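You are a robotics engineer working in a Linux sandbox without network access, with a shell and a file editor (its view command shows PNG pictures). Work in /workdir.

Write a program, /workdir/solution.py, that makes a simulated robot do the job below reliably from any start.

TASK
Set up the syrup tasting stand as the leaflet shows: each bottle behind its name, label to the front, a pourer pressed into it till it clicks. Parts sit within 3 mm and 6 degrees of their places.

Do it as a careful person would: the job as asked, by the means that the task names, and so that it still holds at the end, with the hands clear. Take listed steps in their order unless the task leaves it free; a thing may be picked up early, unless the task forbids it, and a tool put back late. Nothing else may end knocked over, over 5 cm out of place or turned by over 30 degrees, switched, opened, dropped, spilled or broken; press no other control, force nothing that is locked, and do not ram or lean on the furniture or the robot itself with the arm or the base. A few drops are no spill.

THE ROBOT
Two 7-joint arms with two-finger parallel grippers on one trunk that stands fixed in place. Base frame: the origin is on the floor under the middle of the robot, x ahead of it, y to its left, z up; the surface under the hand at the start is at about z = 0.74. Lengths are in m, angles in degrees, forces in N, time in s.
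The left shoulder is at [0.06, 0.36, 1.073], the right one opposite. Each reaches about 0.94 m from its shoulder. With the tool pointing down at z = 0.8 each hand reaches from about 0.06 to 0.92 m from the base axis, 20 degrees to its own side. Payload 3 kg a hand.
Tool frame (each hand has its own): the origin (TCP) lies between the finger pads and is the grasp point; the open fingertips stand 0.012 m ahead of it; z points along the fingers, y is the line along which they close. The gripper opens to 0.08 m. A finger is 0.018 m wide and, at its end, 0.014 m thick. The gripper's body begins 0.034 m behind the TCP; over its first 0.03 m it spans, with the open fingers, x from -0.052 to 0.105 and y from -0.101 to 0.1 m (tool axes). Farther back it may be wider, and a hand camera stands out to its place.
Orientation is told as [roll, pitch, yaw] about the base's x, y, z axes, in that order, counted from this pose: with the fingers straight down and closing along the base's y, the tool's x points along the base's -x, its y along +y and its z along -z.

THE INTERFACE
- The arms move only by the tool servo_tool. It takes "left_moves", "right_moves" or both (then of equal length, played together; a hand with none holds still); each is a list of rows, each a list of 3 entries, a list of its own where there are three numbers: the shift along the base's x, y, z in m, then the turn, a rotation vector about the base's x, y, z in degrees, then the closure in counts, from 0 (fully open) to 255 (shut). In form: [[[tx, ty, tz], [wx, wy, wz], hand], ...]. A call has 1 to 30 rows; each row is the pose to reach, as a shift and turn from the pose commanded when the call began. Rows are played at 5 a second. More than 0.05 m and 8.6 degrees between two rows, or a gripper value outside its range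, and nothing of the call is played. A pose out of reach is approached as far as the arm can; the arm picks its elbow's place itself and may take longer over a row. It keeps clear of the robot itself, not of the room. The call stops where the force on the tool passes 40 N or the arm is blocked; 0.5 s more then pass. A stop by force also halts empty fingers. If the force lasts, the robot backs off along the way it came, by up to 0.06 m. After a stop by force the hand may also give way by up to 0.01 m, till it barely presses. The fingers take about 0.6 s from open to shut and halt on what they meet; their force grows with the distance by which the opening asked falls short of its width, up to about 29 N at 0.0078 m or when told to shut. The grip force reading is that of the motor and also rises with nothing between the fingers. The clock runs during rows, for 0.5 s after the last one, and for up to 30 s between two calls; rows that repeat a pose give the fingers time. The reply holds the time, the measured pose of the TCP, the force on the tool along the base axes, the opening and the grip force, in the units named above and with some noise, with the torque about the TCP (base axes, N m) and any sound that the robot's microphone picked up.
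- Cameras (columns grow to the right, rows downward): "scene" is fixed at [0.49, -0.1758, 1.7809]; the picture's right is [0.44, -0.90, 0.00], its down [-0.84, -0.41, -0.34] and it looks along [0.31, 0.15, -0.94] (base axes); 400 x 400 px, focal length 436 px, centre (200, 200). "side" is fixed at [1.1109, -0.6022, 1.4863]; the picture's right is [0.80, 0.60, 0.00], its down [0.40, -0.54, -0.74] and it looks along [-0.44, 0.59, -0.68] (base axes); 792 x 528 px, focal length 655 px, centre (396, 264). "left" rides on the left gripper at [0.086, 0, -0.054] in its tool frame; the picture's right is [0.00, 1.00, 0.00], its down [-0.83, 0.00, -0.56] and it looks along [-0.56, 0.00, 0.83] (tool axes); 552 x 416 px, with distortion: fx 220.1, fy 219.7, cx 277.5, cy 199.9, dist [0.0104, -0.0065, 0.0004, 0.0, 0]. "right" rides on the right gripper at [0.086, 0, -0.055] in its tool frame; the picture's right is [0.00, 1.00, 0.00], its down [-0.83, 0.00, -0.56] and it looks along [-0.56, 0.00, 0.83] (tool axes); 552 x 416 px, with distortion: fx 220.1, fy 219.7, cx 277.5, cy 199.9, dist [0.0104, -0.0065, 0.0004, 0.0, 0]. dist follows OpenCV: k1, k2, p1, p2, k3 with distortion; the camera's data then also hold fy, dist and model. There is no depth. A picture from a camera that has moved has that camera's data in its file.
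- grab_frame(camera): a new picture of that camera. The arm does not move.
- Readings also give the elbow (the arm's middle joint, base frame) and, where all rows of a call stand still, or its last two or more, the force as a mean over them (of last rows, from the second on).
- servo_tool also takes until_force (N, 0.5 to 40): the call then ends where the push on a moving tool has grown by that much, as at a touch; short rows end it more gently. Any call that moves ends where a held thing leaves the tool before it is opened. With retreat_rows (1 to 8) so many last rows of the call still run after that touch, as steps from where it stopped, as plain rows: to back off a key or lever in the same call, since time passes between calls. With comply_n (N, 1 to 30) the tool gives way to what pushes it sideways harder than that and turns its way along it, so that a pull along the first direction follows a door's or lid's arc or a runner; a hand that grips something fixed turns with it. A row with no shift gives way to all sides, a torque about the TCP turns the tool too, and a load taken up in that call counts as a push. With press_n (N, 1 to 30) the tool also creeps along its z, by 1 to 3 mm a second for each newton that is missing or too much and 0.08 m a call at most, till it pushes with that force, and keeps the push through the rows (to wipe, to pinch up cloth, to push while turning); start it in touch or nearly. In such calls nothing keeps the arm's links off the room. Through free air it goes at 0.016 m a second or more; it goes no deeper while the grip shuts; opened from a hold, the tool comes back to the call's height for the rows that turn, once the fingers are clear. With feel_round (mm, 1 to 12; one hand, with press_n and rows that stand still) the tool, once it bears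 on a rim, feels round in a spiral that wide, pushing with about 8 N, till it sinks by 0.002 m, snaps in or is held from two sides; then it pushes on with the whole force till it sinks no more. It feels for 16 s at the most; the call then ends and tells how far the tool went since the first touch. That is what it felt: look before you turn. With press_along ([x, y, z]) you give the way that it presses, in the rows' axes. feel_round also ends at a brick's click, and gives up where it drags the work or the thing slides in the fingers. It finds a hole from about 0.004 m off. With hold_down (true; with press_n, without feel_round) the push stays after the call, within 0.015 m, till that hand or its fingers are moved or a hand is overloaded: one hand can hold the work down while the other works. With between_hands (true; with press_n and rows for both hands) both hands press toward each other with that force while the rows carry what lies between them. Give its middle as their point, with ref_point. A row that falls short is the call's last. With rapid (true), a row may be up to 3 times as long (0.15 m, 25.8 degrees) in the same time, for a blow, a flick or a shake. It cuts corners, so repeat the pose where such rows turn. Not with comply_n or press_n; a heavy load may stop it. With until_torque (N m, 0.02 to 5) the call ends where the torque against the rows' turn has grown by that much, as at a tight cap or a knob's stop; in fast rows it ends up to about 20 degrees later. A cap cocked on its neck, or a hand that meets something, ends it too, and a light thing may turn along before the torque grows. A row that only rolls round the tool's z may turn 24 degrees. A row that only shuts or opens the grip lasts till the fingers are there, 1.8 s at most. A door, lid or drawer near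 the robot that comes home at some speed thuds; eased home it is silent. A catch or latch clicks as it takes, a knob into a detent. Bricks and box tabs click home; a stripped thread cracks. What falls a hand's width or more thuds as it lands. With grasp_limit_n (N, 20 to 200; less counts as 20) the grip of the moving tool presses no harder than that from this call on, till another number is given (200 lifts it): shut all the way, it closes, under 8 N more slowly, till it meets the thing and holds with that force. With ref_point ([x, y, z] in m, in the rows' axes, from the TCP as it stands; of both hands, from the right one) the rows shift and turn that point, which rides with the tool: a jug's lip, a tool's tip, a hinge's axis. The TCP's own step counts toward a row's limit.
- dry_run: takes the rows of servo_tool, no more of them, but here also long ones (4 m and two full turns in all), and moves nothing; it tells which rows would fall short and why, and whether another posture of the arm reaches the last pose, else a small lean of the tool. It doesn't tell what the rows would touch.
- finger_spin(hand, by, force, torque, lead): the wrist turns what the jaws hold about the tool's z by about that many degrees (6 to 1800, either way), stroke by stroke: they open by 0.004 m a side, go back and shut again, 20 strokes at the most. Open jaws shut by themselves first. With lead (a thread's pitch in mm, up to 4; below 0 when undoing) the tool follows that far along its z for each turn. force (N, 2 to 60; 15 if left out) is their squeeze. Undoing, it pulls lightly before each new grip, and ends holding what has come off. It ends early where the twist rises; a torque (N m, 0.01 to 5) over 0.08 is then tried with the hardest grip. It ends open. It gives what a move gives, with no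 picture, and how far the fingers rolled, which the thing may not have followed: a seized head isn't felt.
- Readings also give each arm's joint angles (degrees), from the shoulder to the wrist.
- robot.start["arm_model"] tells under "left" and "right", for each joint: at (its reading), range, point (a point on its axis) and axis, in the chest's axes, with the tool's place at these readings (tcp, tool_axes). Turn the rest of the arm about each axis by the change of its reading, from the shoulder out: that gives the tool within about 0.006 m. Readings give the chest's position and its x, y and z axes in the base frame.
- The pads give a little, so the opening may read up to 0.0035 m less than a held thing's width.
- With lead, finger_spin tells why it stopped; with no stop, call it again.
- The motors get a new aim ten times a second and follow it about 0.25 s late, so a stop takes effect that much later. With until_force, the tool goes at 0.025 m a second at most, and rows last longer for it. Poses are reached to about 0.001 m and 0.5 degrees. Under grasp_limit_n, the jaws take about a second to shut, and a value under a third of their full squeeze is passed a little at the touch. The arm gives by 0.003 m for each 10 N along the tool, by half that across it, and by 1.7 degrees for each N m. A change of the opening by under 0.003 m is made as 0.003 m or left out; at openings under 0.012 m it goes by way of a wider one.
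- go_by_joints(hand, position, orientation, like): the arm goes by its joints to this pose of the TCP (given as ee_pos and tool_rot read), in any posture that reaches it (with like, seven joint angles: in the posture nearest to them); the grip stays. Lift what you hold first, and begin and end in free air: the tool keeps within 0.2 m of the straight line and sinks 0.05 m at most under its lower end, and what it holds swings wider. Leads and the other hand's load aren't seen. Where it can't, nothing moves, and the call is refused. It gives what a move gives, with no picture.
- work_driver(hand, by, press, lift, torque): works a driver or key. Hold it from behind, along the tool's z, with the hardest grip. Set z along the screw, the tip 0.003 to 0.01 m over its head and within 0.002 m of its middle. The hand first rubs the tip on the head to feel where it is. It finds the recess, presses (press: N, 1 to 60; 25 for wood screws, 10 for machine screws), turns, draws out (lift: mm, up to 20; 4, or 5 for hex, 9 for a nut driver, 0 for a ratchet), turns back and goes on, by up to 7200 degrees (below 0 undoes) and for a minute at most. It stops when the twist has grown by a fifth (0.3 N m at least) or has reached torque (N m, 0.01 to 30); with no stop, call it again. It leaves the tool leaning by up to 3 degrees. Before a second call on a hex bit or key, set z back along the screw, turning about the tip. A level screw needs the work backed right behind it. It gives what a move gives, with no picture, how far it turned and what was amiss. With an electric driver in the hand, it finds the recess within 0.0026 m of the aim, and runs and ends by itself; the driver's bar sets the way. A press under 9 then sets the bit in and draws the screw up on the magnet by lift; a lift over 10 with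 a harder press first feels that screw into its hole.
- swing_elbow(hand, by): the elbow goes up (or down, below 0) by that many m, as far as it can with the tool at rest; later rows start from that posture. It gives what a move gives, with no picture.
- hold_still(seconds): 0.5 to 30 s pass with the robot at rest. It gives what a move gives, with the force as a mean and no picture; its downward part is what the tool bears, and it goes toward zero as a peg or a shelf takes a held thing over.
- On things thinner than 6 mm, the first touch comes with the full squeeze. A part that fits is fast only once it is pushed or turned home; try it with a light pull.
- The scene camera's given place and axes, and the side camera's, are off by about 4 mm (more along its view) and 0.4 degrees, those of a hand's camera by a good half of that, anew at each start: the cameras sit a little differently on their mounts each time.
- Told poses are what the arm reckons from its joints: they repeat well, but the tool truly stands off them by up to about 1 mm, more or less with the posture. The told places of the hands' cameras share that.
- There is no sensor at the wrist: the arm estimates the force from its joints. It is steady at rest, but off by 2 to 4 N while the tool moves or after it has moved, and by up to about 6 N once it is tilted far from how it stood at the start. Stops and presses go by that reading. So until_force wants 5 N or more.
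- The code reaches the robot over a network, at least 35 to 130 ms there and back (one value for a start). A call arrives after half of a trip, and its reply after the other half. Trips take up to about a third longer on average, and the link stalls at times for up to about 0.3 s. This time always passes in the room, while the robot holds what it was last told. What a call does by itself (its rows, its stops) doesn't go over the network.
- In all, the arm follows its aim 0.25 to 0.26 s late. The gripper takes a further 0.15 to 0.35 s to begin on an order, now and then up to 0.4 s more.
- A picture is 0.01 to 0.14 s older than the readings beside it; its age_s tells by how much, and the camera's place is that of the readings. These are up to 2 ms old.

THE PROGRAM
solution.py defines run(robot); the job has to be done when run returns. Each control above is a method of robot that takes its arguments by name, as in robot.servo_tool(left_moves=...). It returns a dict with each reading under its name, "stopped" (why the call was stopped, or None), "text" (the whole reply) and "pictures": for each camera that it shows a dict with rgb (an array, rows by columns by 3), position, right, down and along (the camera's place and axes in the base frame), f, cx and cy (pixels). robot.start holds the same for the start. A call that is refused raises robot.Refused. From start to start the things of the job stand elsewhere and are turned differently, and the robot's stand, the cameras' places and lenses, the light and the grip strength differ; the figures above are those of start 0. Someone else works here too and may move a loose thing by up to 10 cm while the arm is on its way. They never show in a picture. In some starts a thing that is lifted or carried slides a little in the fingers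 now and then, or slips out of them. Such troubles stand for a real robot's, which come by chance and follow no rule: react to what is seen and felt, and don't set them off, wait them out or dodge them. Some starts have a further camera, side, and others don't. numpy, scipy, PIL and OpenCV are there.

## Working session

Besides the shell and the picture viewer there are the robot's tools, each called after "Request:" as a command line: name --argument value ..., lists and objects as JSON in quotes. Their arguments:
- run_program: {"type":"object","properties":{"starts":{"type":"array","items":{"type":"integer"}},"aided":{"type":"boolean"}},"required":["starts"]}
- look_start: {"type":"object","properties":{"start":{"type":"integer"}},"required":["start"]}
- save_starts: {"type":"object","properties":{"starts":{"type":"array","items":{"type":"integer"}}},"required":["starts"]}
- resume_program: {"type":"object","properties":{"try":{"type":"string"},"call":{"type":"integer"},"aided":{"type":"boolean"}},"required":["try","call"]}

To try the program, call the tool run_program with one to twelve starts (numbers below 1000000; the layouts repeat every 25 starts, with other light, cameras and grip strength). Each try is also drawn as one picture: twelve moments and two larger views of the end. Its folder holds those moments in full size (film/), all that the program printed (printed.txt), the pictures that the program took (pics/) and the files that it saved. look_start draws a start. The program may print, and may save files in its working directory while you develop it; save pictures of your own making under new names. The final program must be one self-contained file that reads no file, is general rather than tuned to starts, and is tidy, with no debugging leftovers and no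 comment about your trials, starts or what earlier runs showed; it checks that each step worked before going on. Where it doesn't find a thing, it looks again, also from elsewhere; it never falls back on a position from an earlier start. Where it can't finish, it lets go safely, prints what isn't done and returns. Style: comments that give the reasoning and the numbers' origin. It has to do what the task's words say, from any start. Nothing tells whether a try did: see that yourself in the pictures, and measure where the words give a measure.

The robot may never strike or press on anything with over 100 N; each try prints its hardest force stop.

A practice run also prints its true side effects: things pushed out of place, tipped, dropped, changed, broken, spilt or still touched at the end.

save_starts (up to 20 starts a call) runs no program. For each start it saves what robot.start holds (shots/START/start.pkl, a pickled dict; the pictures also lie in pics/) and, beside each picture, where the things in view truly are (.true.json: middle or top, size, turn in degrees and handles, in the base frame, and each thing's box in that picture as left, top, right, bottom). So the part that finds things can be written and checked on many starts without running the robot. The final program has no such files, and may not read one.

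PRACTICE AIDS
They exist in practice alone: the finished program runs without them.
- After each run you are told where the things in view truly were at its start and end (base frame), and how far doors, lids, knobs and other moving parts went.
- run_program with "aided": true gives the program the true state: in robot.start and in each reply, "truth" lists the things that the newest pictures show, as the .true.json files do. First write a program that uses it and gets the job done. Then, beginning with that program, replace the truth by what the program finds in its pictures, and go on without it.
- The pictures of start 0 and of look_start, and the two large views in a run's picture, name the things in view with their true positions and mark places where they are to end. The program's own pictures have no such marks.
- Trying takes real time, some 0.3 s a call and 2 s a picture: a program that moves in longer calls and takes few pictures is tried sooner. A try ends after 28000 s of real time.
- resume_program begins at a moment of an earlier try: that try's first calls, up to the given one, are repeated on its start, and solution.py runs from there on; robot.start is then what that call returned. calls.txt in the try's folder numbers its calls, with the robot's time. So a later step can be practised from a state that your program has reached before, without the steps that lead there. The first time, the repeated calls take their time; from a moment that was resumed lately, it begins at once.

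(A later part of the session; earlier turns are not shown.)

```bash
cd /workdir && cat src/50_hand.py
```

```text
# ---------------------------------------------------------------- the arms

TOOL_DOWN = np.diag([-1.0, 1.0, -1.0, 1.0])
# The hand cameras' places and axes in the tool frame, as the robot tells them.
MOUNTS = {'left': (85.5, 0, -54.3), 'right': (85.6, 0, -55.5)}
MOUNT_AXES = np.array([[0, -0.8268, -0.5625, 0], [1, 0, 0, 0], [0, -0.5625, 0.8268, 0], [0, 0, 0, 1]])
WIDE = 80.0
TOUCH = 7.0  # N; the force reading wanders by up to 4 N on the move


class Setback(Exception):
    """Something did not go as planned; looking again may put it right."""


class Slip(Setback):
    """The fingers have lost what they held."""


class Slid(Setback):
    """The fingers have caught what they held at another place."""


def tool_pose(at, yaw=0.0, pitch=0.0, roll=0.0):
    """Fingers down, then leaning about the line of closing (pitch) or across it (roll), then turned."""
    return standing(*at, yaw) @ frame(turn=(roll, pitch, 0)) @ TOOL_DOWN


class Hand(Part):
    """One arm with its gripper and camera. What it carries is held by `jaws`, which take up any slide."""

    def __init__(self, robot, name):
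        super().__init__(name, None)
        self.robot, self.side = robot, 1 if name == 'left' else -1
        self.shoulder = 1000 * np.add(robot.start['arm_model'][name]['point'][0], robot.start['chest position'])
        self.camera, self.mount = Camera(3.0, 0.25), frame(MOUNTS[name]) @ MOUNT_AXES
        self.jaws, self.load = Part('jaws', None, np.eye(4), self), None
        self.park = tool_pose((530, 560 * self.side, 1050))
        self.clicked = False
        self._read(robot.start)
        self.aim, self.asked = self.pose, self.opening

    def _read(self, reply):
        roll, pitch, yaw = reply[f'{self.name}_tool_rot']
        self.put(standing(*1000 * np.array(reply[f'{self.name}_ee_pos']), yaw)
                 @ frame(turn=pitch * Y) @ frame(turn=roll * X) @ TOOL_DOWN)
        self.opening, self.push = 1000 * reply[f'{self.name}_grip_width'], reply[f'{self.name}_force'][2]
        self.elbow = 1000 * np.array(reply[f'{self.name}_elbow'])
        self.clicked |= any(line.startswith('heard') and ('snap' in line or 'click' in line)
                            for line in reply['text'].splitlines())

    def _wrists(self, poses):
        """Where the wrist lies (207 behind the TCP, 88 toward the shoulder), and the last joint's angle."""
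        to_shoulder = np.einsum('pi,pij->pj', self.shoulder - poses[:, :3, 3], poses[:, :3, :3])
        local = 88 * unit(to_shoulder * (1, 1, 0)) - 207 * Z
        twist = self.side * np.degrees(np.arctan2(to_shoulder[:, 1], to_shoulder[:, 0]))
        return poses[:, :3, 3] + np.einsum('pij,pj->pi', poses[:, :3, :3], local), wrap(twist + 45) - 45

    def strain(self, poses):
        """0 for an easy pose, toward 1 near the arm's limits, infinite beyond them.

        Shoulder to wrist is 719 at most. The last joint spans -209 to 119, less what the elbow's swing takes."""
        wrists, twist = self._wrists(np.reshape(poses, (-1, 4, 4)))
        stretch, turn = (norm(wrists - self.shoulder) - 685) / 25, (np.abs(twist + 45) - 130) / 17
        strain = np.maximum(np.maximum(stretch, turn), 0)
        return np.where(strain > 1, np.inf, strain)

    def body(self, poses, opening):
        """The boxes of fingers, hand, wrist and forearm at each of the poses."""
        poses = np.reshape(poses, (-1, 4, 4))
        wrists = self._wrists(poses)[0]

        def facing_shoulder(up):
            back = np.cross(np.cross(up, self.shoulder - wrists), up)
            frames = poses.copy()
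            frames[:, :3] = np.stack([unit(back), np.cross(up, unit(back)), up, wrists], 2)
            return frames

        return ((finger_boxes(opening) + HAND).at(poses) + WRIST.at(facing_shoulder(-poses[:, :3, 2]))
                + FOREARMS[self.name].at(facing_shoulder(np.tile(Z, (len(poses), 1)))))

    def coordinates(self, pose):
        """A pose as x, y, z, yaw, pitch and roll, with the yaw unwound to suit the last joint."""
        upright = pose @ TOOL_DOWN
        up = upright[2, :3]
        lean = unit(np.cross(up, Z)) * lean_of(upright)
        offset = pose[:3, 3] - self.shoulder
        middle = np.degrees(np.arctan2(offset[1], offset[0])) - 45 * self.side
        yaw = middle + wrap(yaw_of(upright @ frame(turn=-lean)) - middle)
        return np.array([*pose[:3, 3], yaw, lean[1], lean[0]])

    @staticmethod
    def between(start, end, step, turn, ease=False):
        """Poses from one set of coordinates to another, at most a step and a turn apart."""
        count = int(np.ceil(max(norm(end[:3] - start[:3]) / step, np.abs(end[3:] - start[3:]).sum() / turn, 1)))
        # Half steps at both ends spare the load a jerk.
        shares = np.r_[(np.arange(count) + 0.5) / count, 1] if ease else (np.arange(count) + 1) / count
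        return [tool_pose(at[:3], *at[3:]) for at in start + shares[:, None] * (end - start)]

    def play(self, poses, **options):
        """Pass through the poses, five a second. False if the arm was stopped or fell short."""
        closure = int(np.clip(round(255 * (1 - self.asked / WIDE)), 0, 255))
        for first in range(0, len(poses), 22):
            chunk = poses[first:first + 22]
            rows = [[((pose - self.aim)[:3, 3] / 1000).tolist(), rotation_vector(pose @ inverse(self.aim)).tolist(),
                     closure] for pose in chunk]
            reply = self.robot.servo_tool(**{f'{self.name}_moves': rows}, **options)
            self._read(reply)
            # A press holds the tool back by 3 mm for each 10 N; more than that is a shortfall.
            behind = norm((self.pose - chunk[-1])[:3, 3]) > 7 + 0.4 * abs(self.push)
            self.aim = self.pose if reply['stopped'] or behind else chunk[-1]
            if self.load and (self.opening < 1.5 or 'left the tool' in (reply['stopped'] or '')):
                self._read(self.robot.hold_still(seconds=1))
                if self.opening < 1.5:
                    dropped, self.load = self.load, None
                    dropped.put(dropped.pose)
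                    dropped.lost = True
                    raise Slip(f'the {dropped.name} slipped out of the fingers')
                raise Slid(f'the {self.load.name} slid through the fingers')
            if reply['stopped'] or behind:
                return False
        return True

    def go(self, pose, step=40.0, turn=7.5, **options):
        """Go straight to a pose and settle there."""
        poses = self.between(self.coordinates(self.aim), self.coordinates(pose), step, turn, ease=True)
        return self.play(poses + poses[-1:], **options)

    def press(self, force, **options):
        """Push straight down with a force for two seconds, then take the load off again."""
        self.play([self.aim] * 10, press_n=force, press_along=[0, 0, -1], **options)
        self.ease_off()

    def ease_off(self):
        """Take the spring out of the arm, which gives 0.3 mm for each newton."""
        for _ in range(3):
            self.aim = self.pose
            if self.push > 3:
                self.play([shifted(self.aim, 0.3 * (self.push - 1) * Z)] * 2)

    def raise_elbow(self):
        """The elbow wanders sideways as the hand turns; the model of the forearm has it at the top."""
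        sideways = unit(np.cross(Z, self._wrists(self.pose[None])[0][0] - self.shoulder))
        for _ in range(3):
            if abs((self.elbow - self.shoulder) @ sideways) > 70:
                self._read(self.robot.swing_elbow(hand=self.name, by=0.2))
                self.aim = self.pose

    def grip(self, opening):
        self.asked = opening
        self.play([self.aim])

    def look(self):
        """A picture from the hand's camera, which also tells the tool's pose at that moment."""
        picture = self.robot.grab_frame(camera=self.name)['pictures'][self.name]
        view = View(picture, self.camera)
        self.aim = self.local = view.told @ inverse(self.mount)
        view.hide((finger_boxes(self.opening) + BODY_EDGE).grown(1.5).at(self.pose))
        return view
```

```bash
cd /workdir && cat src/60_plan.py
```

```text
# ---------------------------------------------------------------- planning


class Grasp:
    """A way to hold a part: the tool's pose in the part's frame, the opening before and after, and a cost."""

    def __init__(self, at, yaw, pitch, opening, width, cost, tip=np.eye(4), roll=0, stiff=True):
        self.hold = tool_pose(at, yaw, pitch, roll)
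        self.stiff = stiff  # other grasps only serve to set a part down on the bare table
        self.tip = tip  # how the closing fingers tip the part over first
        self.opening, self.width, self.cost = opening, width, cost + (abs(pitch) / 20) ** 1.5


def dip(pitch):
    """How much lower than before a fingertip's corner comes when the tool leans."""
    return 9 * abs(np.sin(np.radians(pitch))) + 12 * (np.cos(np.radians(pitch)) - 1)


def grasps_for(name):
    """Leaning the tool about the line of closing adds reach and leaves the part upright."""
    square, slight, steep = range(0, 360, 90), (-20, -10, 0, 10, 20), (-30, -20, -10, 0, 10, 20, 30)
    product = itertools.product
    if name.endswith('bottle'):
        # The flat sides give a stiff hold. The neck suits any yaw, but the bottle can swing in it.
        return ([Grasp((0, 0, 69), yaw, pitch, 52, 38.5, 0) for yaw, pitch in product(square, slight)]
                + [Grasp((0, 0, 95), yaw, pitch, 34, 20.8, 3, stiff=False)
                   for yaw, pitch in product(range(0, 360, 30), slight)])
    if name == 'pourer':
        # By the spout, the fingertips stand on the collar and press it home.
        return ([Grasp((0, 0, 41.5 + dip(pitch)), yaw, pitch, 16, 6, 0) for yaw, pitch in product((90, 270), slight)]
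                + [Grasp((0, 0, 30), yaw, 0, 33, 20.5, 2.5) for yaw in range(0, 360, 30)])
    if name == 'post':
        return [Grasp((0, 0, z), yaw, pitch, 32, 17.5, (z - 152) / 50)
                for z, yaw, pitch in product((152, 163), square, steep)]
    if name == 'drip grid':
        # Leaning across the line of closing grips it askew, which is still good enough to bring it nearer.
        return ([Grasp((x, 0, 20 + dip(pitch)), yaw, pitch, 42, 29.4, (x / 45) ** 2)
                 for x, yaw, pitch in product(range(-60, 61, 30), (0, 180), slight)]
                + [Grasp((x, 0, 21 + dip(pitch)), yaw, pitch, 39, 30.5, 1.5 + (x / 45) ** 2, roll=roll, stiff=False)
                   for x, yaw, pitch, roll in product(range(-60, 61, 30), (0, 180), slight, (-11, 11))])
    if name == 'sign':
        # For more reach the sign is leant toward the robot, rest and all, about the rest's front edge.
        return [Grasp((x, 0, 42), yaw, 0, 30 + 1.5 * lean, 3.5, (lean / 15) ** 1.5 + (x / 40) ** 2,
                      frame((0, -22, -5), (lean, 0, 0)) @ frame((0, 22, 5)))
                for x, yaw, lean in product((-40, 0, 40), (0, 180), (0, 6, 12, 17, 22))]
    # The base is slid by a rib between two pockets, an end wall, or the wall behind a pocket.
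    holds = ([((x, 6, 28), 0, 27, 15) for x in (-84, -28, 28, 84)] + [((x, 6, 28), 0, 40, 27.4) for x in (-146, 146)]
             + [((x, 47, 28), 90, 54, 41.5) for x in POCKETS])
    return [Grasp(np.add(at, dip(pitch) * Z), 90 - across + yaw, pitch, opening, width, (at[0] / 110) ** 2 + across / 60)
            for (at, across, opening, width), yaw, pitch in product(holds, (0, 180), slight)]


class Seat:
    """A place for one of some parts, `depth` down in its holder; `turns` are the yaws at which it is right."""

    def __init__(self, name, parts, holder, local, depth, turns=(0,)):
        self.name, self.parts, self.holder, self.local, self.depth, self.turns = name, parts, holder, local, depth, turns

    def pose(self, turn=0):
        return (self.holder.pose if self.holder else np.eye(4)) @ self.local @ standing(0, 0, 0, turn)

    @property
    def part(self):
        return next((part for part in self.parts if part.seat is self), None)


Move = collections.namedtuple('Move', 'cost hand part grasp seat turn')
AWKWARD = 3.0  # the cost from which a move is worth a detour
ABOVE_BOTTLES = TABLE + 115
HOVER = 22.0  # clearance above a part before taking it, and of a carried part above its seat


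class Planner:
    """Chooses grasps and ways that the arms can reach and that touch nothing."""

    def __init__(self, scene, hands):
        self.scene, self.hands = scene, hands
        self.grasps = {part.name: grasps_for(part.name) for part in (
            scene.base, scene.grid, *scene.bottles, scene.pourers[0], scene.posts[0], scene.sign)}
        self.random, base = np.random.default_rng(0), scene.base
        # The leaflet's steps, in their order.
        self.steps = [
            [Seat('the drip grid in its trough', [scene.grid], base, standing(0, -43.5, 21), 5, (0, 180))],
            [Seat(f'the {bottle.name} in its pocket', [bottle], base, standing(x, 6, 13), 13)
             for bottle, x in zip(scene.bottles, POCKETS)],
            [Seat(f'a pourer in the {bottle.name}', scene.pourers, bottle, standing(0, 0, 83.5), 14.5)
             for bottle in scene.bottles],
            [Seat(f'the {side} post in its socket', scene.posts, base, standing(x, 50, 6), 20, (0, 180))
             for side, x in zip(('left', 'right'), SOCKETS)],
            [Seat('the sign in the posts', [scene.sign], base, standing(0, 50, 153), 28, (0, 180))]]

    def open_seats(self):
        """The empty seats of the first step that has any."""
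        return next((seats for step in self.steps if (seats := [seat for seat in step if not seat.part])), [])

    @staticmethod
    def rise(part, grasp):
        """How far the tool rises from a grasp till its fingertips are well above the part."""
        return part.shape.boxes.corners()[..., 2].max() - grasp.hold[2, 3] + 12 + HOVER

    def pick_poses(self, part, grasp):
        """The tool at the grasp, and backed off from it along the part's axis."""
        tipped = part.pose @ grasp.tip
        return tipped @ grasp.hold, tipped @ frame(self.rise(part, grasp) * Z) @ grasp.hold

    def clearance(self, hand, opening, low, high, obstacles):
        poses = [low + share * (high - low) for share in (0, 0.25, 0.5, 1)]
        return hand.body(poses, opening).gap(obstacles, 8.0)

    def best_move(self, part, seat):
        """The cheapest way to bring a part to a seat, or None."""
        options = []
        grasps = [grasp for grasp in self.grasps[part.name] if grasp.stiff or not seat.holder]
        holds, tips = np.array([grasp.hold for grasp in grasps]), np.array([grasp.tip for grasp in grasps])
        raised = frame((seat.depth + HOVER) * Z)
        for hand, turn in itertools.product(self.hands, seat.turns):
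            strain = np.max([hand.strain(up @ place @ holds)
                             for place in (part.pose @ tips, seat.pose(turn)) for up in (np.eye(4), raised)], 0)
            options += [Move(grasp.cost + 1.5 * strain[k] + turn / 600, hand, part, grasp, seat, turn)
                        for k, grasp in enumerate(grasps) if np.isfinite(strain[k])]
        # The part itself, and the surface that it stands in, may come nearer than other things.
        best, near = None, seat.holder.boxes if seat.holder else Boxes()
        rest = self.scene.obstacles(part, exactly=seat.holder) + TABLE_TOP
        for move in sorted(options, key=lambda move: move.cost):
            if best and move.cost >= best.cost:
                break
            hand, grasp, target = move.hand, move.grasp, seat.pose(move.turn)
            ends = ((*self.pick_poses(part, grasp), part.boxes),
                    (target @ grasp.hold, raised @ target @ grasp.hold, part.shape.boxes.at(target)))
            gap = min(min(self.clearance(hand, grasp.opening, low, high, rest),
                          8.0 if self.clearance(hand, grasp.opening, low, high, own + near) > 0.5 else 0)
                      for low, high, own in ends)
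            cost = move.cost + 1.5 * ramp(gap, 6, 2)
            if gap >= 2 and (not best or cost < best.cost):
                best = move._replace(cost=cost)
        return best

    def can_take(self, part):
        return self.best_move(part, Seat('where it is', [], None, part.pose, 0)) is not None

    def next_move(self, seats):
        """An easy move for one of the seats, or else the least hard. Far seats first: they need most room."""
        best = None
        for seat in sorted(seats, key=lambda seat: -seat.pose()[0, 3]):
            for part in (part for part in seat.parts if part.known and not part.seat):
                move = self.best_move(part, seat)
                if move and move.cost < 1.2:
                    return move
                if move and (not best or move.cost < best.cost):
                    best = move
        return best

    @contextlib.contextmanager
    def imagining(self):
        """Whatever is changed in the scene meanwhile is put back."""
        saved = [dict(vars(part)) for part in self.scene.parts]
        try:
            yield
        finally:
            for part, state in zip(self.scene.parts, saved):
                vars(part).update(state)

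    def set_aside(self, part, keep_free=Boxes(), seat=None):
        """A move to a free spot on the table, from where the part can go on to the seat if one is given."""
        scene, rated = self.scene, []
        spots = np.array(list(itertools.product(np.arange(scene.front_edge + 40, 820, 20), range(-560, 561, 20))))
        others = scene.obstacles(part) + keep_free
        wanted = yaw_of(seat.pose()) if seat else -90
        footprint = np.vstack([part.shape.boxes.corners()[0] * (share, 1, 0) for share in (1, 0.6, 0.2)])
        for turn in (0, -45, 45, -90, 90):
            points = spots[:, None] + apply(standing(0, 0, 0, wanted + turn), footprint)[:, :2]
            room = np.minimum(others.room(points), scene.beyond_edge().room(points) + 10).min(1)
            costs = (norm(spots - part.pose[:2, 3]) / 300 + np.abs(spots[:, 0] - 640) / 200
                     + 2 * ramp(room, 60, 30) + abs(turn) / 90)
            rated += [(costs[k], standing(*spots[k], TABLE, wanted + turn)) for k in np.nonzero(room > 30)[0]]
        best = (12.0, None)
        for cost, pose in sorted(rated, key=lambda entry: entry[0])[:400:4]:
            if cost < best[0] and (move := self.best_move(part, Seat('a free spot', [], None, pose, 0))):
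                cost += move.cost
                if seat:
                    with self.imagining():
                        part.put(pose)
                        onward = self.best_move(part, seat)
                    cost += onward.cost if onward and onward.cost < AWKWARD else np.inf
                best = min(best, (cost, move), key=lambda entry: entry[0])
        return best[1]

    def rehearse(self, limit=np.inf):
        """The cost of the rest of the job. A seat out of reach counts the more, the sooner it is due."""
        cost, loose = 0.0, self.scene.loose()
        with self.imagining():
            while cost < limit and (seats := self.open_seats()):
                move = self.next_move(seats)
                if not move:
                    seat = seats[0]
                    part = next(part for part in seat.parts if not part.seat)
                    # A part that can be taken at all can be set aside and taken anew.
                    spare = part.lost or part in loose and self.can_take(part)
                    part.put(seat.pose())
                    move = spare and self.best_move(part, seat)
                    cost += 2.5 if move else 30 if cost else 100
                if move:
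                    part, seat, cost = move.part, move.seat, cost + move.cost
                part.put(seat.pose(), seat.holder, seat)
        return cost

    def slides(self):
        """A lattice of base poses (x, y, yaw), the effort of sliding there, and each one's predecessor."""
        scene, here = self.scene, self.scene.base.pose
        axes = [at + step * np.arange(min(0, (low - at) // step), max(0, (high - at) // step) + 1)
                for at, step, low, high in ((here[0, 3], 12, scene.front_edge + 70, 930), (here[1, 3], 12, -270, 200),
                                            (wrap(yaw_of(here) + 90) - 90, 6, -200, 20))]
        lattice = np.stack(np.meshgrid(*axes, indexing='ij'), -1)
        footprint = np.array(list(itertools.product(np.linspace(-160, 160, 13), np.linspace(-68, 68, 6), [0])))
        spots = lattice[..., None, :2] + [apply(standing(0, 0, 0, yaw), footprint)[:, :2] for yaw in axes[2]]
        # Fixed things have to be passed; loose ones can be set aside first. A corner may overhang a little.
        fixed = np.minimum(scene.obstacles(scene.base, *scene.loose()).room(spots),
                           scene.beyond_edge().at(frame(-40 * X)).room(spots)).min(-1)
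        loose = together(part.boxes for part in scene.loose()).room(spots).min(-1)
        toll = 1 + (22 / np.maximum(fixed, 0.5)) ** 3 + 4 * ramp(loose, 25, 10)
        index, links = np.arange(toll.size).reshape(toll.shape), []
        for step in itertools.product((-1, 0, 1), repeat=3):
            ends = [index[tuple(slice(max(0, k * sign), size + min(0, k * sign)) for k, size in zip(step, toll.shape))]
                    for sign in (-1, 1)]
            links.append(np.reshape([12 * norm(np.array(step)) * toll.ravel()[ends[1]], *ends], (3, -1)))
        weights, *ends = np.hstack(links)
        start = norm(lattice - (*here[:2, 3], wrap(yaw_of(here) + 90) - 90)).argmin()
        graph = coo_matrix((weights, np.array(ends, int)), (toll.size, toll.size))
        return lattice.reshape(-1, 3), *dijkstra(graph, indices=start, return_predecessors=True)

    def base_way(self):
        """Poses through which to slide the base so that the rest of the job is easier, and what is in their way."""
        scene, base = self.scene, self.scene.base
        places, efforts, previous = self.slides()
        xs, ys, yaws = places.T
        cos, sin = np.cos(np.radians(yaws)), np.sin(np.radians(yaws))
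        # At the end the base has to lie wholly on the table.
        costs = 2 + efforts / 400 + np.maximum(scene.front_edge + 8 + 160 * np.abs(cos) + 68 * np.abs(sin) - xs, 0)
        # For a first ranking, both arms should reach every pocket with the tool upright.
        ranks = costs + sum((np.maximum(np.hypot(xs + cos * x - hand.shoulder[0], ys + sin * x - hand.shoulder[1])
                                        - 775, 0) / 60) ** 1.5 for x in POCKETS for hand in self.hands)
        best, takeable = (self.rehearse(), None), set(filter(self.can_take, scene.loose()))
        for _ in range(25):
            goal = ranks.argmin()
            ranks[norm(places - places[goal]) < 25] = np.inf
            nodes = [goal]
            while previous[nodes[0]] >= 0:
                nodes.insert(0, previous[nodes[0]])
            way = [standing(x, y, TABLE, yaw) for x, y, yaw in places[nodes]]
            swept = base.shape.boxes.at(way)
            blockers = [part for part in scene.loose()
                        if swept.gap(part.boxes) < min(12, base.boxes.gap(part.boxes) - 1)]
            if len(way) < 2 or swept.gap(scene.obstacles(base, *scene.loose())) < 2 or not takeable >= {*blockers}:
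                continue
            with self.imagining():
                for part in blockers:
                    part.lost = True
                if sum(len(leg) for _, _, leg in self.handles(way)) == len(way) - 1:
                    base.put(way[-1])
                    cost = costs[goal] + self.rehearse(best[0] - costs[goal])
                    best = min(best, (cost, (way, blockers)), key=lambda entry: entry[0])
        return best[1]

    def handles(self, way):
        """Split the base's way into legs, each with the hand and grasp that get furthest along it."""
        base = self.scene.base
        others, poses, legs = self.scene.obstacles(base), np.array(way), []
        load = together(part.boxes for part in self.scene.members(base) if part is not base).at(inverse(base.pose))
        while len(poses) > 1 and len(legs) < 3:
            options = []
            for hand, grasp in itertools.product(self.hands, self.grasps[base.name]):
                strains = np.maximum.accumulate(hand.strain(poses @ grasp.hold))
                options += [(grasp.cost + 1.5 * strains[end] + 4 * (end < len(poses) - 1) - 6 * end / len(poses),
                             end, hand, grasp) for end in range(len(poses) - 1, 0, -3) if np.isfinite(strains[end])]
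            for _, end, hand, grasp in sorted(options, key=lambda option: option[0])[:80]:
                tools = poses[:end + 1] @ grasp.hold
                if hand.body(grasp.hold, grasp.opening).gap(load) >= 3 and hand.body(
                        [*tools, shifted(tools[0], 40 * Z)], grasp.opening).gap(others) >= 8:
                    break
            else:
                break
            legs.append((hand, grasp, poses[1:end + 1]))
            poses = poses[end:]
        return legs

    def route(self, hand, start, goal, carried, obstacles, margin):
        """The shortest of many tried ways that keeps the margin, as tool poses; None if none does."""
        opening = 20.0 if len(carried.halves) else WIDE

        def room(poses):
            return (hand.body(poses, opening) + carried.at(poses)).gap(obstacles, margin)

        a, b = hand.coordinates(start), hand.coordinates(goal)
        at_ends = room([start]), room([goal])
        if at_ends[1] < 2:
            return None
        ways = [[a, b]]
        for top in max(a[2], b[2]) + np.arange(0, 260, 20):
            ways.append([a, np.r_[a[:2], top, a[3:]], np.r_[b[:2], top, b[3:]], b])
        for count in (1, 2) * 150:
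            vias = a + np.sort(self.random.uniform(-0.2, 1.2, (count, 6)).clip(0, 1), 0) * (b - a)
            vias[:, :2] += self.random.normal(0, 45, (count, 2))
            vias[:, 3] += self.random.normal(0, 15, count)
            vias[:, 2] += self.random.uniform(0, 200)
            ways.append([a, *vias, b])
        strain, hanging = max(1, hand.strain(start)[0]), carried.corners()[..., 2].max(initial=12)

        def length(way):
            # Someone may move a bottle at any time, so ways that pass above their height are preferred.
            legs, heights = np.diff(way, axis=0), np.array(way)[:, 2] - hanging
            low = ramp(np.minimum(heights[1:], heights[:-1]), ABOVE_BOTTLES, ABOVE_BOTTLES - 15)
            return norm(legs[:, :3]).sum() + np.abs(legs[:, 3]).sum() + 30 * len(way) + 3 * low @ norm(legs[:, :2])

        for way in sorted(ways, key=length):
            poses = np.array([pose for leg in itertools.pairwise(way) for pose in hand.between(*leg, 12, 5)])
            # Next to its ends a way cannot be asked to have more room than they have.
            away = [norm(poses[:, :3, 3] - end[:3, 3]) for end in (start, goal)]
            near = np.minimum(*away) < 40
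            if (hand.strain(poses[away[0] > 30]) <= strain).all() and all(
                    room(poses[pick]) >= least - 0.5
                    for pick, least in ((~near, margin), (near, min(at_ends))) if pick.any()):
                return [tool_pose(at[:3], *at[3:]) for at in way[1:]]
        return None

    def vantages(self, points, normal, hands, earlier=()):
        """Hands and tool poses from which the points would show well, facing `normal`, the best first."""
        middle, obstacles, rated = np.mean(points, 0), self.scene.obstacles() + TABLE_TOP, []
        for hand, yaw, pitch, height, slant in itertools.product(
                hands, range(0, 360, 20), (0, 20), (140, 190, 250, 320), (15, 28, 40)):
            eye = middle + apply(standing(0, 0, height, yaw), -height * np.tan(np.radians(slant + pitch)) * X)
            pose = tool_pose((0, 0, 0), yaw, -pitch)
            pose[:3, 3] = eye - apply(pose, hand.mount[:3, 3])
            if not hand.strain(pose)[0] < 0.7:
                continue
            x, y, z = apply(inverse(pose @ hand.mount), points).T
            # The part of the picture that the fingers leave free.
            shown = (np.abs(x) < 1.1 * z) & (y < 0.22 * z) & (y > -0.8 * z) & ~obstacles.cut(eye, points).any(1)
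            novelty = min([ramp(norm(eye - other), 0, 200) for other in earlier], default=1)
            score = shown.mean() ** 2 * novelty * min(unit(eye - middle) @ normal, 0.65) / (norm(eye - middle) + 200)
            rated.append((score, hand, pose))
        for score, hand, pose in sorted(rated, key=lambda entry: -entry[0]):
            if score > 0 and hand.body(pose, WIDE).gap(obstacles) >= 20:
                yield hand, pose
```

```bash
cd /workdir && cat src/70_job.py
```

```text
# ---------------------------------------------------------------- the job

# Doubts for fits, in mm and degrees: a part that sits in a seat, and one in the fingers (tool axes).
SEATED = (2, 2, 2, 1.5, 1.5, 3)
FIRM = (1.0, 0.15, 0.4, 0.02, 0.3, 0.1)
SLID = (0.7, 0.2, 6, 0.02, 4, 0.3)


class Job:
    def __init__(self, robot):
        self.scene, self.robot = Scene(), robot
        self.hands = [Hand(robot, 'left'), Hand(robot, 'right')]
        self.planner = Planner(self.scene, self.hands)
        self.base_spot = None  # where the base was when it was last judged to lie well

    # ---- getting about

    def travel(self, hand, goal):
        """Bring a hand to a pose by a free way, the other hand standing aside."""
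        for other in self.hands:
            if other is not hand and goal is not hand.park and norm((other.pose - other.park)[:3, 3]) > 10:
                self.travel(other, other.park)
        carried = hand.load.boxes.at(inverse(hand.pose)) if hand.load else Boxes()
        obstacles = self.scene.obstacles(hand) + TABLE_TOP
        for margin in (20.0, 8.0):
            way = self.planner.route(hand, hand.aim, goal, carried, obstacles, margin)
            if way:
                break
        else:
            raise Setback(f'the {hand.name} hand has no free way')
        for pose in way:
            if not hand.go(pose):
                raise Setback(f'the {hand.name} hand was stopped on its way')
            hand.raise_elbow()

    def look_at(self, points, normal, earlier=()):
        """A picture of some points, from a place unlike those of the earlier pictures."""
        hands = [hand for hand in self.hands if not hand.load]
        for hand, pose in itertools.islice(
                self.planner.vantages(points, normal, hands, [view.eye for view in earlier]), 5):
            try:
                self.travel(hand, pose)
            except Setback:
                continue
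            hand.grip(WIDE)
            return hand.look()
        raise Setback('there is no place to look from')

    # ---- finding things

    def sweep(self, hand):
        """Five pictures from well above the tallest part. The turns let the camera's mount be solved for."""
        views = []
        hand.asked = WIDE
        for x, y, z, yaw in ((660, 480, 1000, -75), (620, 300, 1020, 0), (660, 30, 1000, 68),
                             (660, 30, 1000, -15), (660, 30, 1000, -105)):
            self.travel(hand, tool_pose((x, y * hand.side, z), yaw * hand.side))
            views.append(hand.look())
        return views

    def calibrate(self, hand, view):
        """The pads stand at known places in their own camera's picture, which ties the camera to the TCP."""
        pads = Part('pads', pads_shape(), view.told @ inverse(hand.mount))
        fit([view.unhidden()], [pads], {pads: (0.1, 0.1, 0.1, 0.05, 0.05, 0.05)}, [hand.camera], (4, 3, 2, 2))

    def survey(self):
        scene, cameras = self.scene, [hand.camera for hand in self.hands]
        sweeps = [self.sweep(hand) for hand in self.hands]
        views = sweeps[0] + sweeps[1]
        if not scene.find(scene.base, Floorplan(views)):
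            raise Setback('the base is nowhere to be seen')
        # The base alone brings the cameras to within a millimetre, near enough to find the pads' edges.
        fit(views, scene.parts, {scene.base: ON_TABLE}, cameras, (8, 6, 4, 3, 2), noise=10)
        for hand, sweep in zip(self.hands, sweeps):
            for view in sweep[1:4]:
                self.calibrate(hand, view)
        plan = Floorplan(views)
        for part in scene.parts:
            if part.holder is None:
                scene.find(part, plan)
        found = {part: NUDGED for part in scene.parts if part.holder is None and part.known}
        fit(views, scene.parts, found, cameras, (2, 2), noise=5)
        scene.front_edge = plan.front_edge()
        self.find_lost(views)

    def find_lost(self, views=()):
        """Find again whatever is missing: from two new places near where it was, then in a full sweep."""
        scene, views = self.scene, list(views)
        for part in scene.parts:
            if not part.lost:
                continue
            if part.local is not None:
                around = part.pose[:3, 3] * (1, 1, 0) + [(x, y, TABLE + 100) for x in (-70, 70) for y in (-90, 90)]
                while len(views) < 2 or not any(view.sees(around).all() for view in views[-2:]) and len(views) < 6:
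                    views.append(self.look_at(around, Z, views))
                    scene.watch(views[-1])
                if scene.find(part, Floorplan(views)):
                    continue
            views += [view for hand in self.hands if not hand.load for view in self.sweep(hand)]
            if not scene.find(part, Floorplan(views)):
                raise Setback(f'the {part.name} is nowhere to be seen')
        for bottle in [bottle for bottle in scene.bottles if bottle in scene.unread]:
            self.find_label(bottle, views)

    def find_label(self, bottle, views):
        """Look at a bottle's sides till it is clear which has the label."""
        scene, extra = self.scene, []
        while scene.read_label(bottle, views + extra) < 0.9:
            if len(extra) == 4:
                raise Setback(f'the label of the {bottle.name} does not show')
            faces = [bottle.pose @ standing(0, 0, 0, 90 * quarter)
                     for quarter in np.argsort(-scene.label_votes(bottle, views + extra))[:2]]
            face = min(faces, key=lambda face: -face[0, 1]) if len(extra) % 2 == 0 else max(faces, key=lambda face: -face[0, 1])
            extra.append(self.look_at(apply(face, [(x, -22, 40) for x in (-14, 0, 14)]), -face[:3, 1], extra))
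            scene.watch(extra[-1])
        scene.unread.discard(bottle)

    # ---- handling

    def take(self, hand, part, grasp):
        """Close the fingers on a part, after a look from above the bottles' height and one from close by."""
        scene = self.scene
        hand.asked = WIDE
        high = self.planner.pick_poses(part, grasp)[1]
        goal = shifted(high, max(0, ABOVE_BOTTLES + 12 - high[2, 3]) * Z)
        for _ in range(4):
            self.travel(hand, goal)
            scene.watch(hand.look(), part)
            if any(other.lost for other in scene.parts):
                raise Setback('something has been moved')
            low, goal = self.planner.pick_poses(part, grasp)
            if norm((goal - hand.pose)[:3, 3]) < 8:
                break
        hand.asked = grasp.opening
        hand.go(goal)
        hand.grip(grasp.opening)
        if hand.go(low, step=5, until_force=TOUCH):
            hand.grip(0)
            if abs(hand.opening - grasp.width) < 2.5:
                # The pads centre the part and square it up; along them it stays where it stood.
                off = inverse(hand.pose) @ low
                held = frame(off[:3, 3] * (1, 0, 1), rotation_vector(off) * Y) @ inverse(grasp.hold)
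                hand.load, hand.jaws.local = part, np.eye(4)
                part.put(hand.pose @ held, hand.jaws)
                return goal
            hand.grip(grasp.opening)
        hand.go(goal, step=10)
        grasp.cost += 1
        raise Setback(f'the fingers did not get hold of the {part.name}')

    def release(self, hand, part, grasp):
        """Open the fingers and draw them straight up."""
        hand.load = None
        hand.grip(grasp.opening)
        hand.go(shifted(hand.aim, self.planner.rise(part, grasp) * Z), step=12)

    def slide_base(self):
        """Slide the base to where the arms reach all of it, if that helps. True if anything was done."""
        scene, planner, base = self.scene, self.planner, self.scene.base
        way, blockers = planner.base_way() or ((), ())
        for part in blockers:
            move = planner.set_aside(part, base.shape.boxes.at(way))
            if not move:
                raise Setback(f'there is no room to set the {part.name} aside')
            self.fill(move)
        for hand, grasp, poses in planner.handles(way):
            self.take(hand, base, grasp)
            hand.load = None
            base.put(flat(base.pose))
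            hold = inverse(base.pose) @ hand.pose
            # The arm is springy: aiming 3 higher takes 10 N, the base's weight, off the table.
            hand.go(shifted(hand.aim, 3 * Z))
            for count, pose in enumerate(poses):
                # If friction turns the base between the pads, it prises them apart: time for a new grip.
                free = hand.go(shifted(pose @ hold, 3 * Z), step=6, turn=3, until_force=15)
                if not free or hand.opening > grasp.width + 1.2:
                    break
            hand.go(shifted(hand.aim, -3 * Z))
            base.put(flat(hand.pose @ inverse(hold)))
            self.release(hand, base, grasp)
            self.inspect()
            if not free or count == 0 < len(poses) - 1:
                grasp.cost += 1
                raise Setback('the base does not slide as it should')
            if norm(base.boxes.corners() - base.shape.boxes.at(poses[-1]).corners()).max() > 15:
                return self.slide_base() or True
        return bool(way)

    def measure(self, hand, seat):
        """From above the seat, find both the seat and the carried part in one picture."""
        view, jaws, before = hand.look(), hand.jaws, hand.jaws.local

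        def attempt(drop, doubt, reaches):
            jaws.local = before @ frame(drop * Z)
            count, share = fit([view], self.scene.parts, {jaws: doubt}, reaches=reaches, noise=1.5)[hand.load]
            return count * share, jaws.local, hand.load.boxes.corners()

        # The part may have slid down or swung between the pads; a fit that says so has to be clearly better.
        firm = attempt(0, FIRM, (4, 3, 2, 2))
        slid = max((attempt(drop, SLID, (8, 5, 3, 2, 2)) for drop in (0, 7, 14, 21, 28)), key=lambda entry: entry[0])
        jaws.local = (slid if slid[0] > 1.08 * firm[0] + 3 and norm(slid[2] - firm[2]).max() > 2 else firm)[1]
        self.scene.watch(view, seat.holder)

    def insert(self, hand, seat, turn):
        """Lower the carried part into a seat, feeling for the hole if it stands on the rim."""
        part = hand.load

        def tool(height):
            return shifted(seat.pose(turn), height * Z) @ inverse(part.pose) @ hand.pose

        def above():
            return (part.pose - seat.pose(turn))[2, 3]

        for _ in range(6):
            with contextlib.suppress(Slid):
                self.travel(hand, tool(seat.depth + HOVER))
            self.measure(hand, seat)
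            if any(other.lost for other in self.scene.parts):
                self.find_lost()
                continue
            if norm((tool(seat.depth + HOVER) - hand.pose)[:3, 3]) > 8:
                continue
            if hand.go(tool(seat.depth + 4), step=5, until_force=TOUCH):
                # Slowly past the rim: a stop takes effect a quarter of a second late.
                hand.go(tool(-5), step=1.7, until_force=TOUCH)
            if seat.holder and above() > 0.3 * seat.depth:
                # A post's foot sticks on the rim while its top is led round, so it is only pressed.
                on_rim = above() > seat.depth - 4 and part.name != 'post'
                hand.press(12, **({'feel_round': 3} if on_rim else {}))
            if above() < (0.4 * seat.depth if seat.holder else 8):
                return
            hand.ease_off()
            hand.go(shifted(hand.pose, (seat.depth + HOVER - above()) * Z), step=8)
        raise Setback(f'the {part.name} does not go into its place')

    def fill(self, move):
        """Bring a part to its seat."""
        hand, part, seat = move.hand, move.part, move.seat
        high = self.take(hand, part, move.grasp)
        try:
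            hand.go(high, step=8)
        except Slid:
            self.measure(hand, seat)
        hand.clicked = False
        self.insert(hand, seat, move.turn)
        for _ in range(2):
            if part.name == 'pourer' and not hand.clicked:
                hand.press(30)
        hand.ease_off()
        part.put(seat.pose(move.turn), seat.holder, seat if seat.holder else None)
        self.release(hand, part, move.grasp)

    def inspect(self):
        """Look at the stand from two sides, and unseat in the mind whatever is not in its place."""
        scene, views = self.scene, []
        top = max(part.boxes.corners()[..., 2].max() for part in scene.members(scene.base)) - TABLE
        points = apply(scene.base.pose, list(itertools.product((-150, 0, 150), (-70, 40), (28, top + 4))))
        for _ in range(2):
            views.append(self.look_at(points, unit(Z - scene.base.pose[:3, 1]), views))
            scene.watch(views[-1], scene.base)
        if not scene.base.known:
            return
        seated = [part for part in scene.parts if part.seat]
        report = fit(views, scene.parts, {scene.base: NUDGED, **dict.fromkeys(seated, SEATED)})
        for part in seated:
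            part.local = part.nominal

    def advance(self, seats):
        """Do the next thing toward filling the open seats of a step."""
        scene, planner = self.scene, self.planner
        move = planner.next_move(seats)
        # The grid goes in before the base is slid, if it can: that clears the front of the table.
        judged = self.base_spot is not None and np.abs(self.base_spot - scene.base.boxes.corners()).max() < 20
        if not judged and not (move and move.part is scene.grid):
            moved = self.slide_base()
            self.base_spot = scene.base.boxes.corners() if scene.grid.seat or not moved else None
            if moved:
                return
        if not move or move.cost > AWKWARD:
            detours = (planner.set_aside(part, seat=seat) for seat in seats for part in seat.parts if part in scene.loose())
            move = next(filter(None, detours), move)
        if move:
            self.fill(move)
        elif not self.slide_base():
            raise Setback(f'there is no way to put {seats[0].name}')
        if all(seat.part for seat in seats):
            self.inspect()

    def work(self):
        self.survey()
        setbacks = 0
        while (seats := self.planner.open_seats()) and setbacks < 12:
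            try:
                self.find_lost()
                self.advance(seats)
            except Setback as setback:
                print(f'Setback: {setback}.')
                setbacks += 1
                if isinstance(setback, Slip) or any(hand.load for hand in self.hands):
                    for part in self.scene.parts:
                        if part.lost:
                            around = part.pose[:3, 3] * (1, 1, 0) + [(x, y, TABLE + 60) for x in (-70, 70) for y in (-90, 90)]
                            views = []
                            for _ in range(3):
                                views.append(self.look_at(around, Z, views))
                    return
        for hand in self.hands:
            self.travel(hand, hand.park)


def run(robot):
    job = Job(robot)
    job.work()
    missing = [seat.name for step in job.planner.steps for seat in step if not seat.part]
    print('Not done: ' + ', '.join(missing) + '.' if missing else 'The stand is set up.')
```

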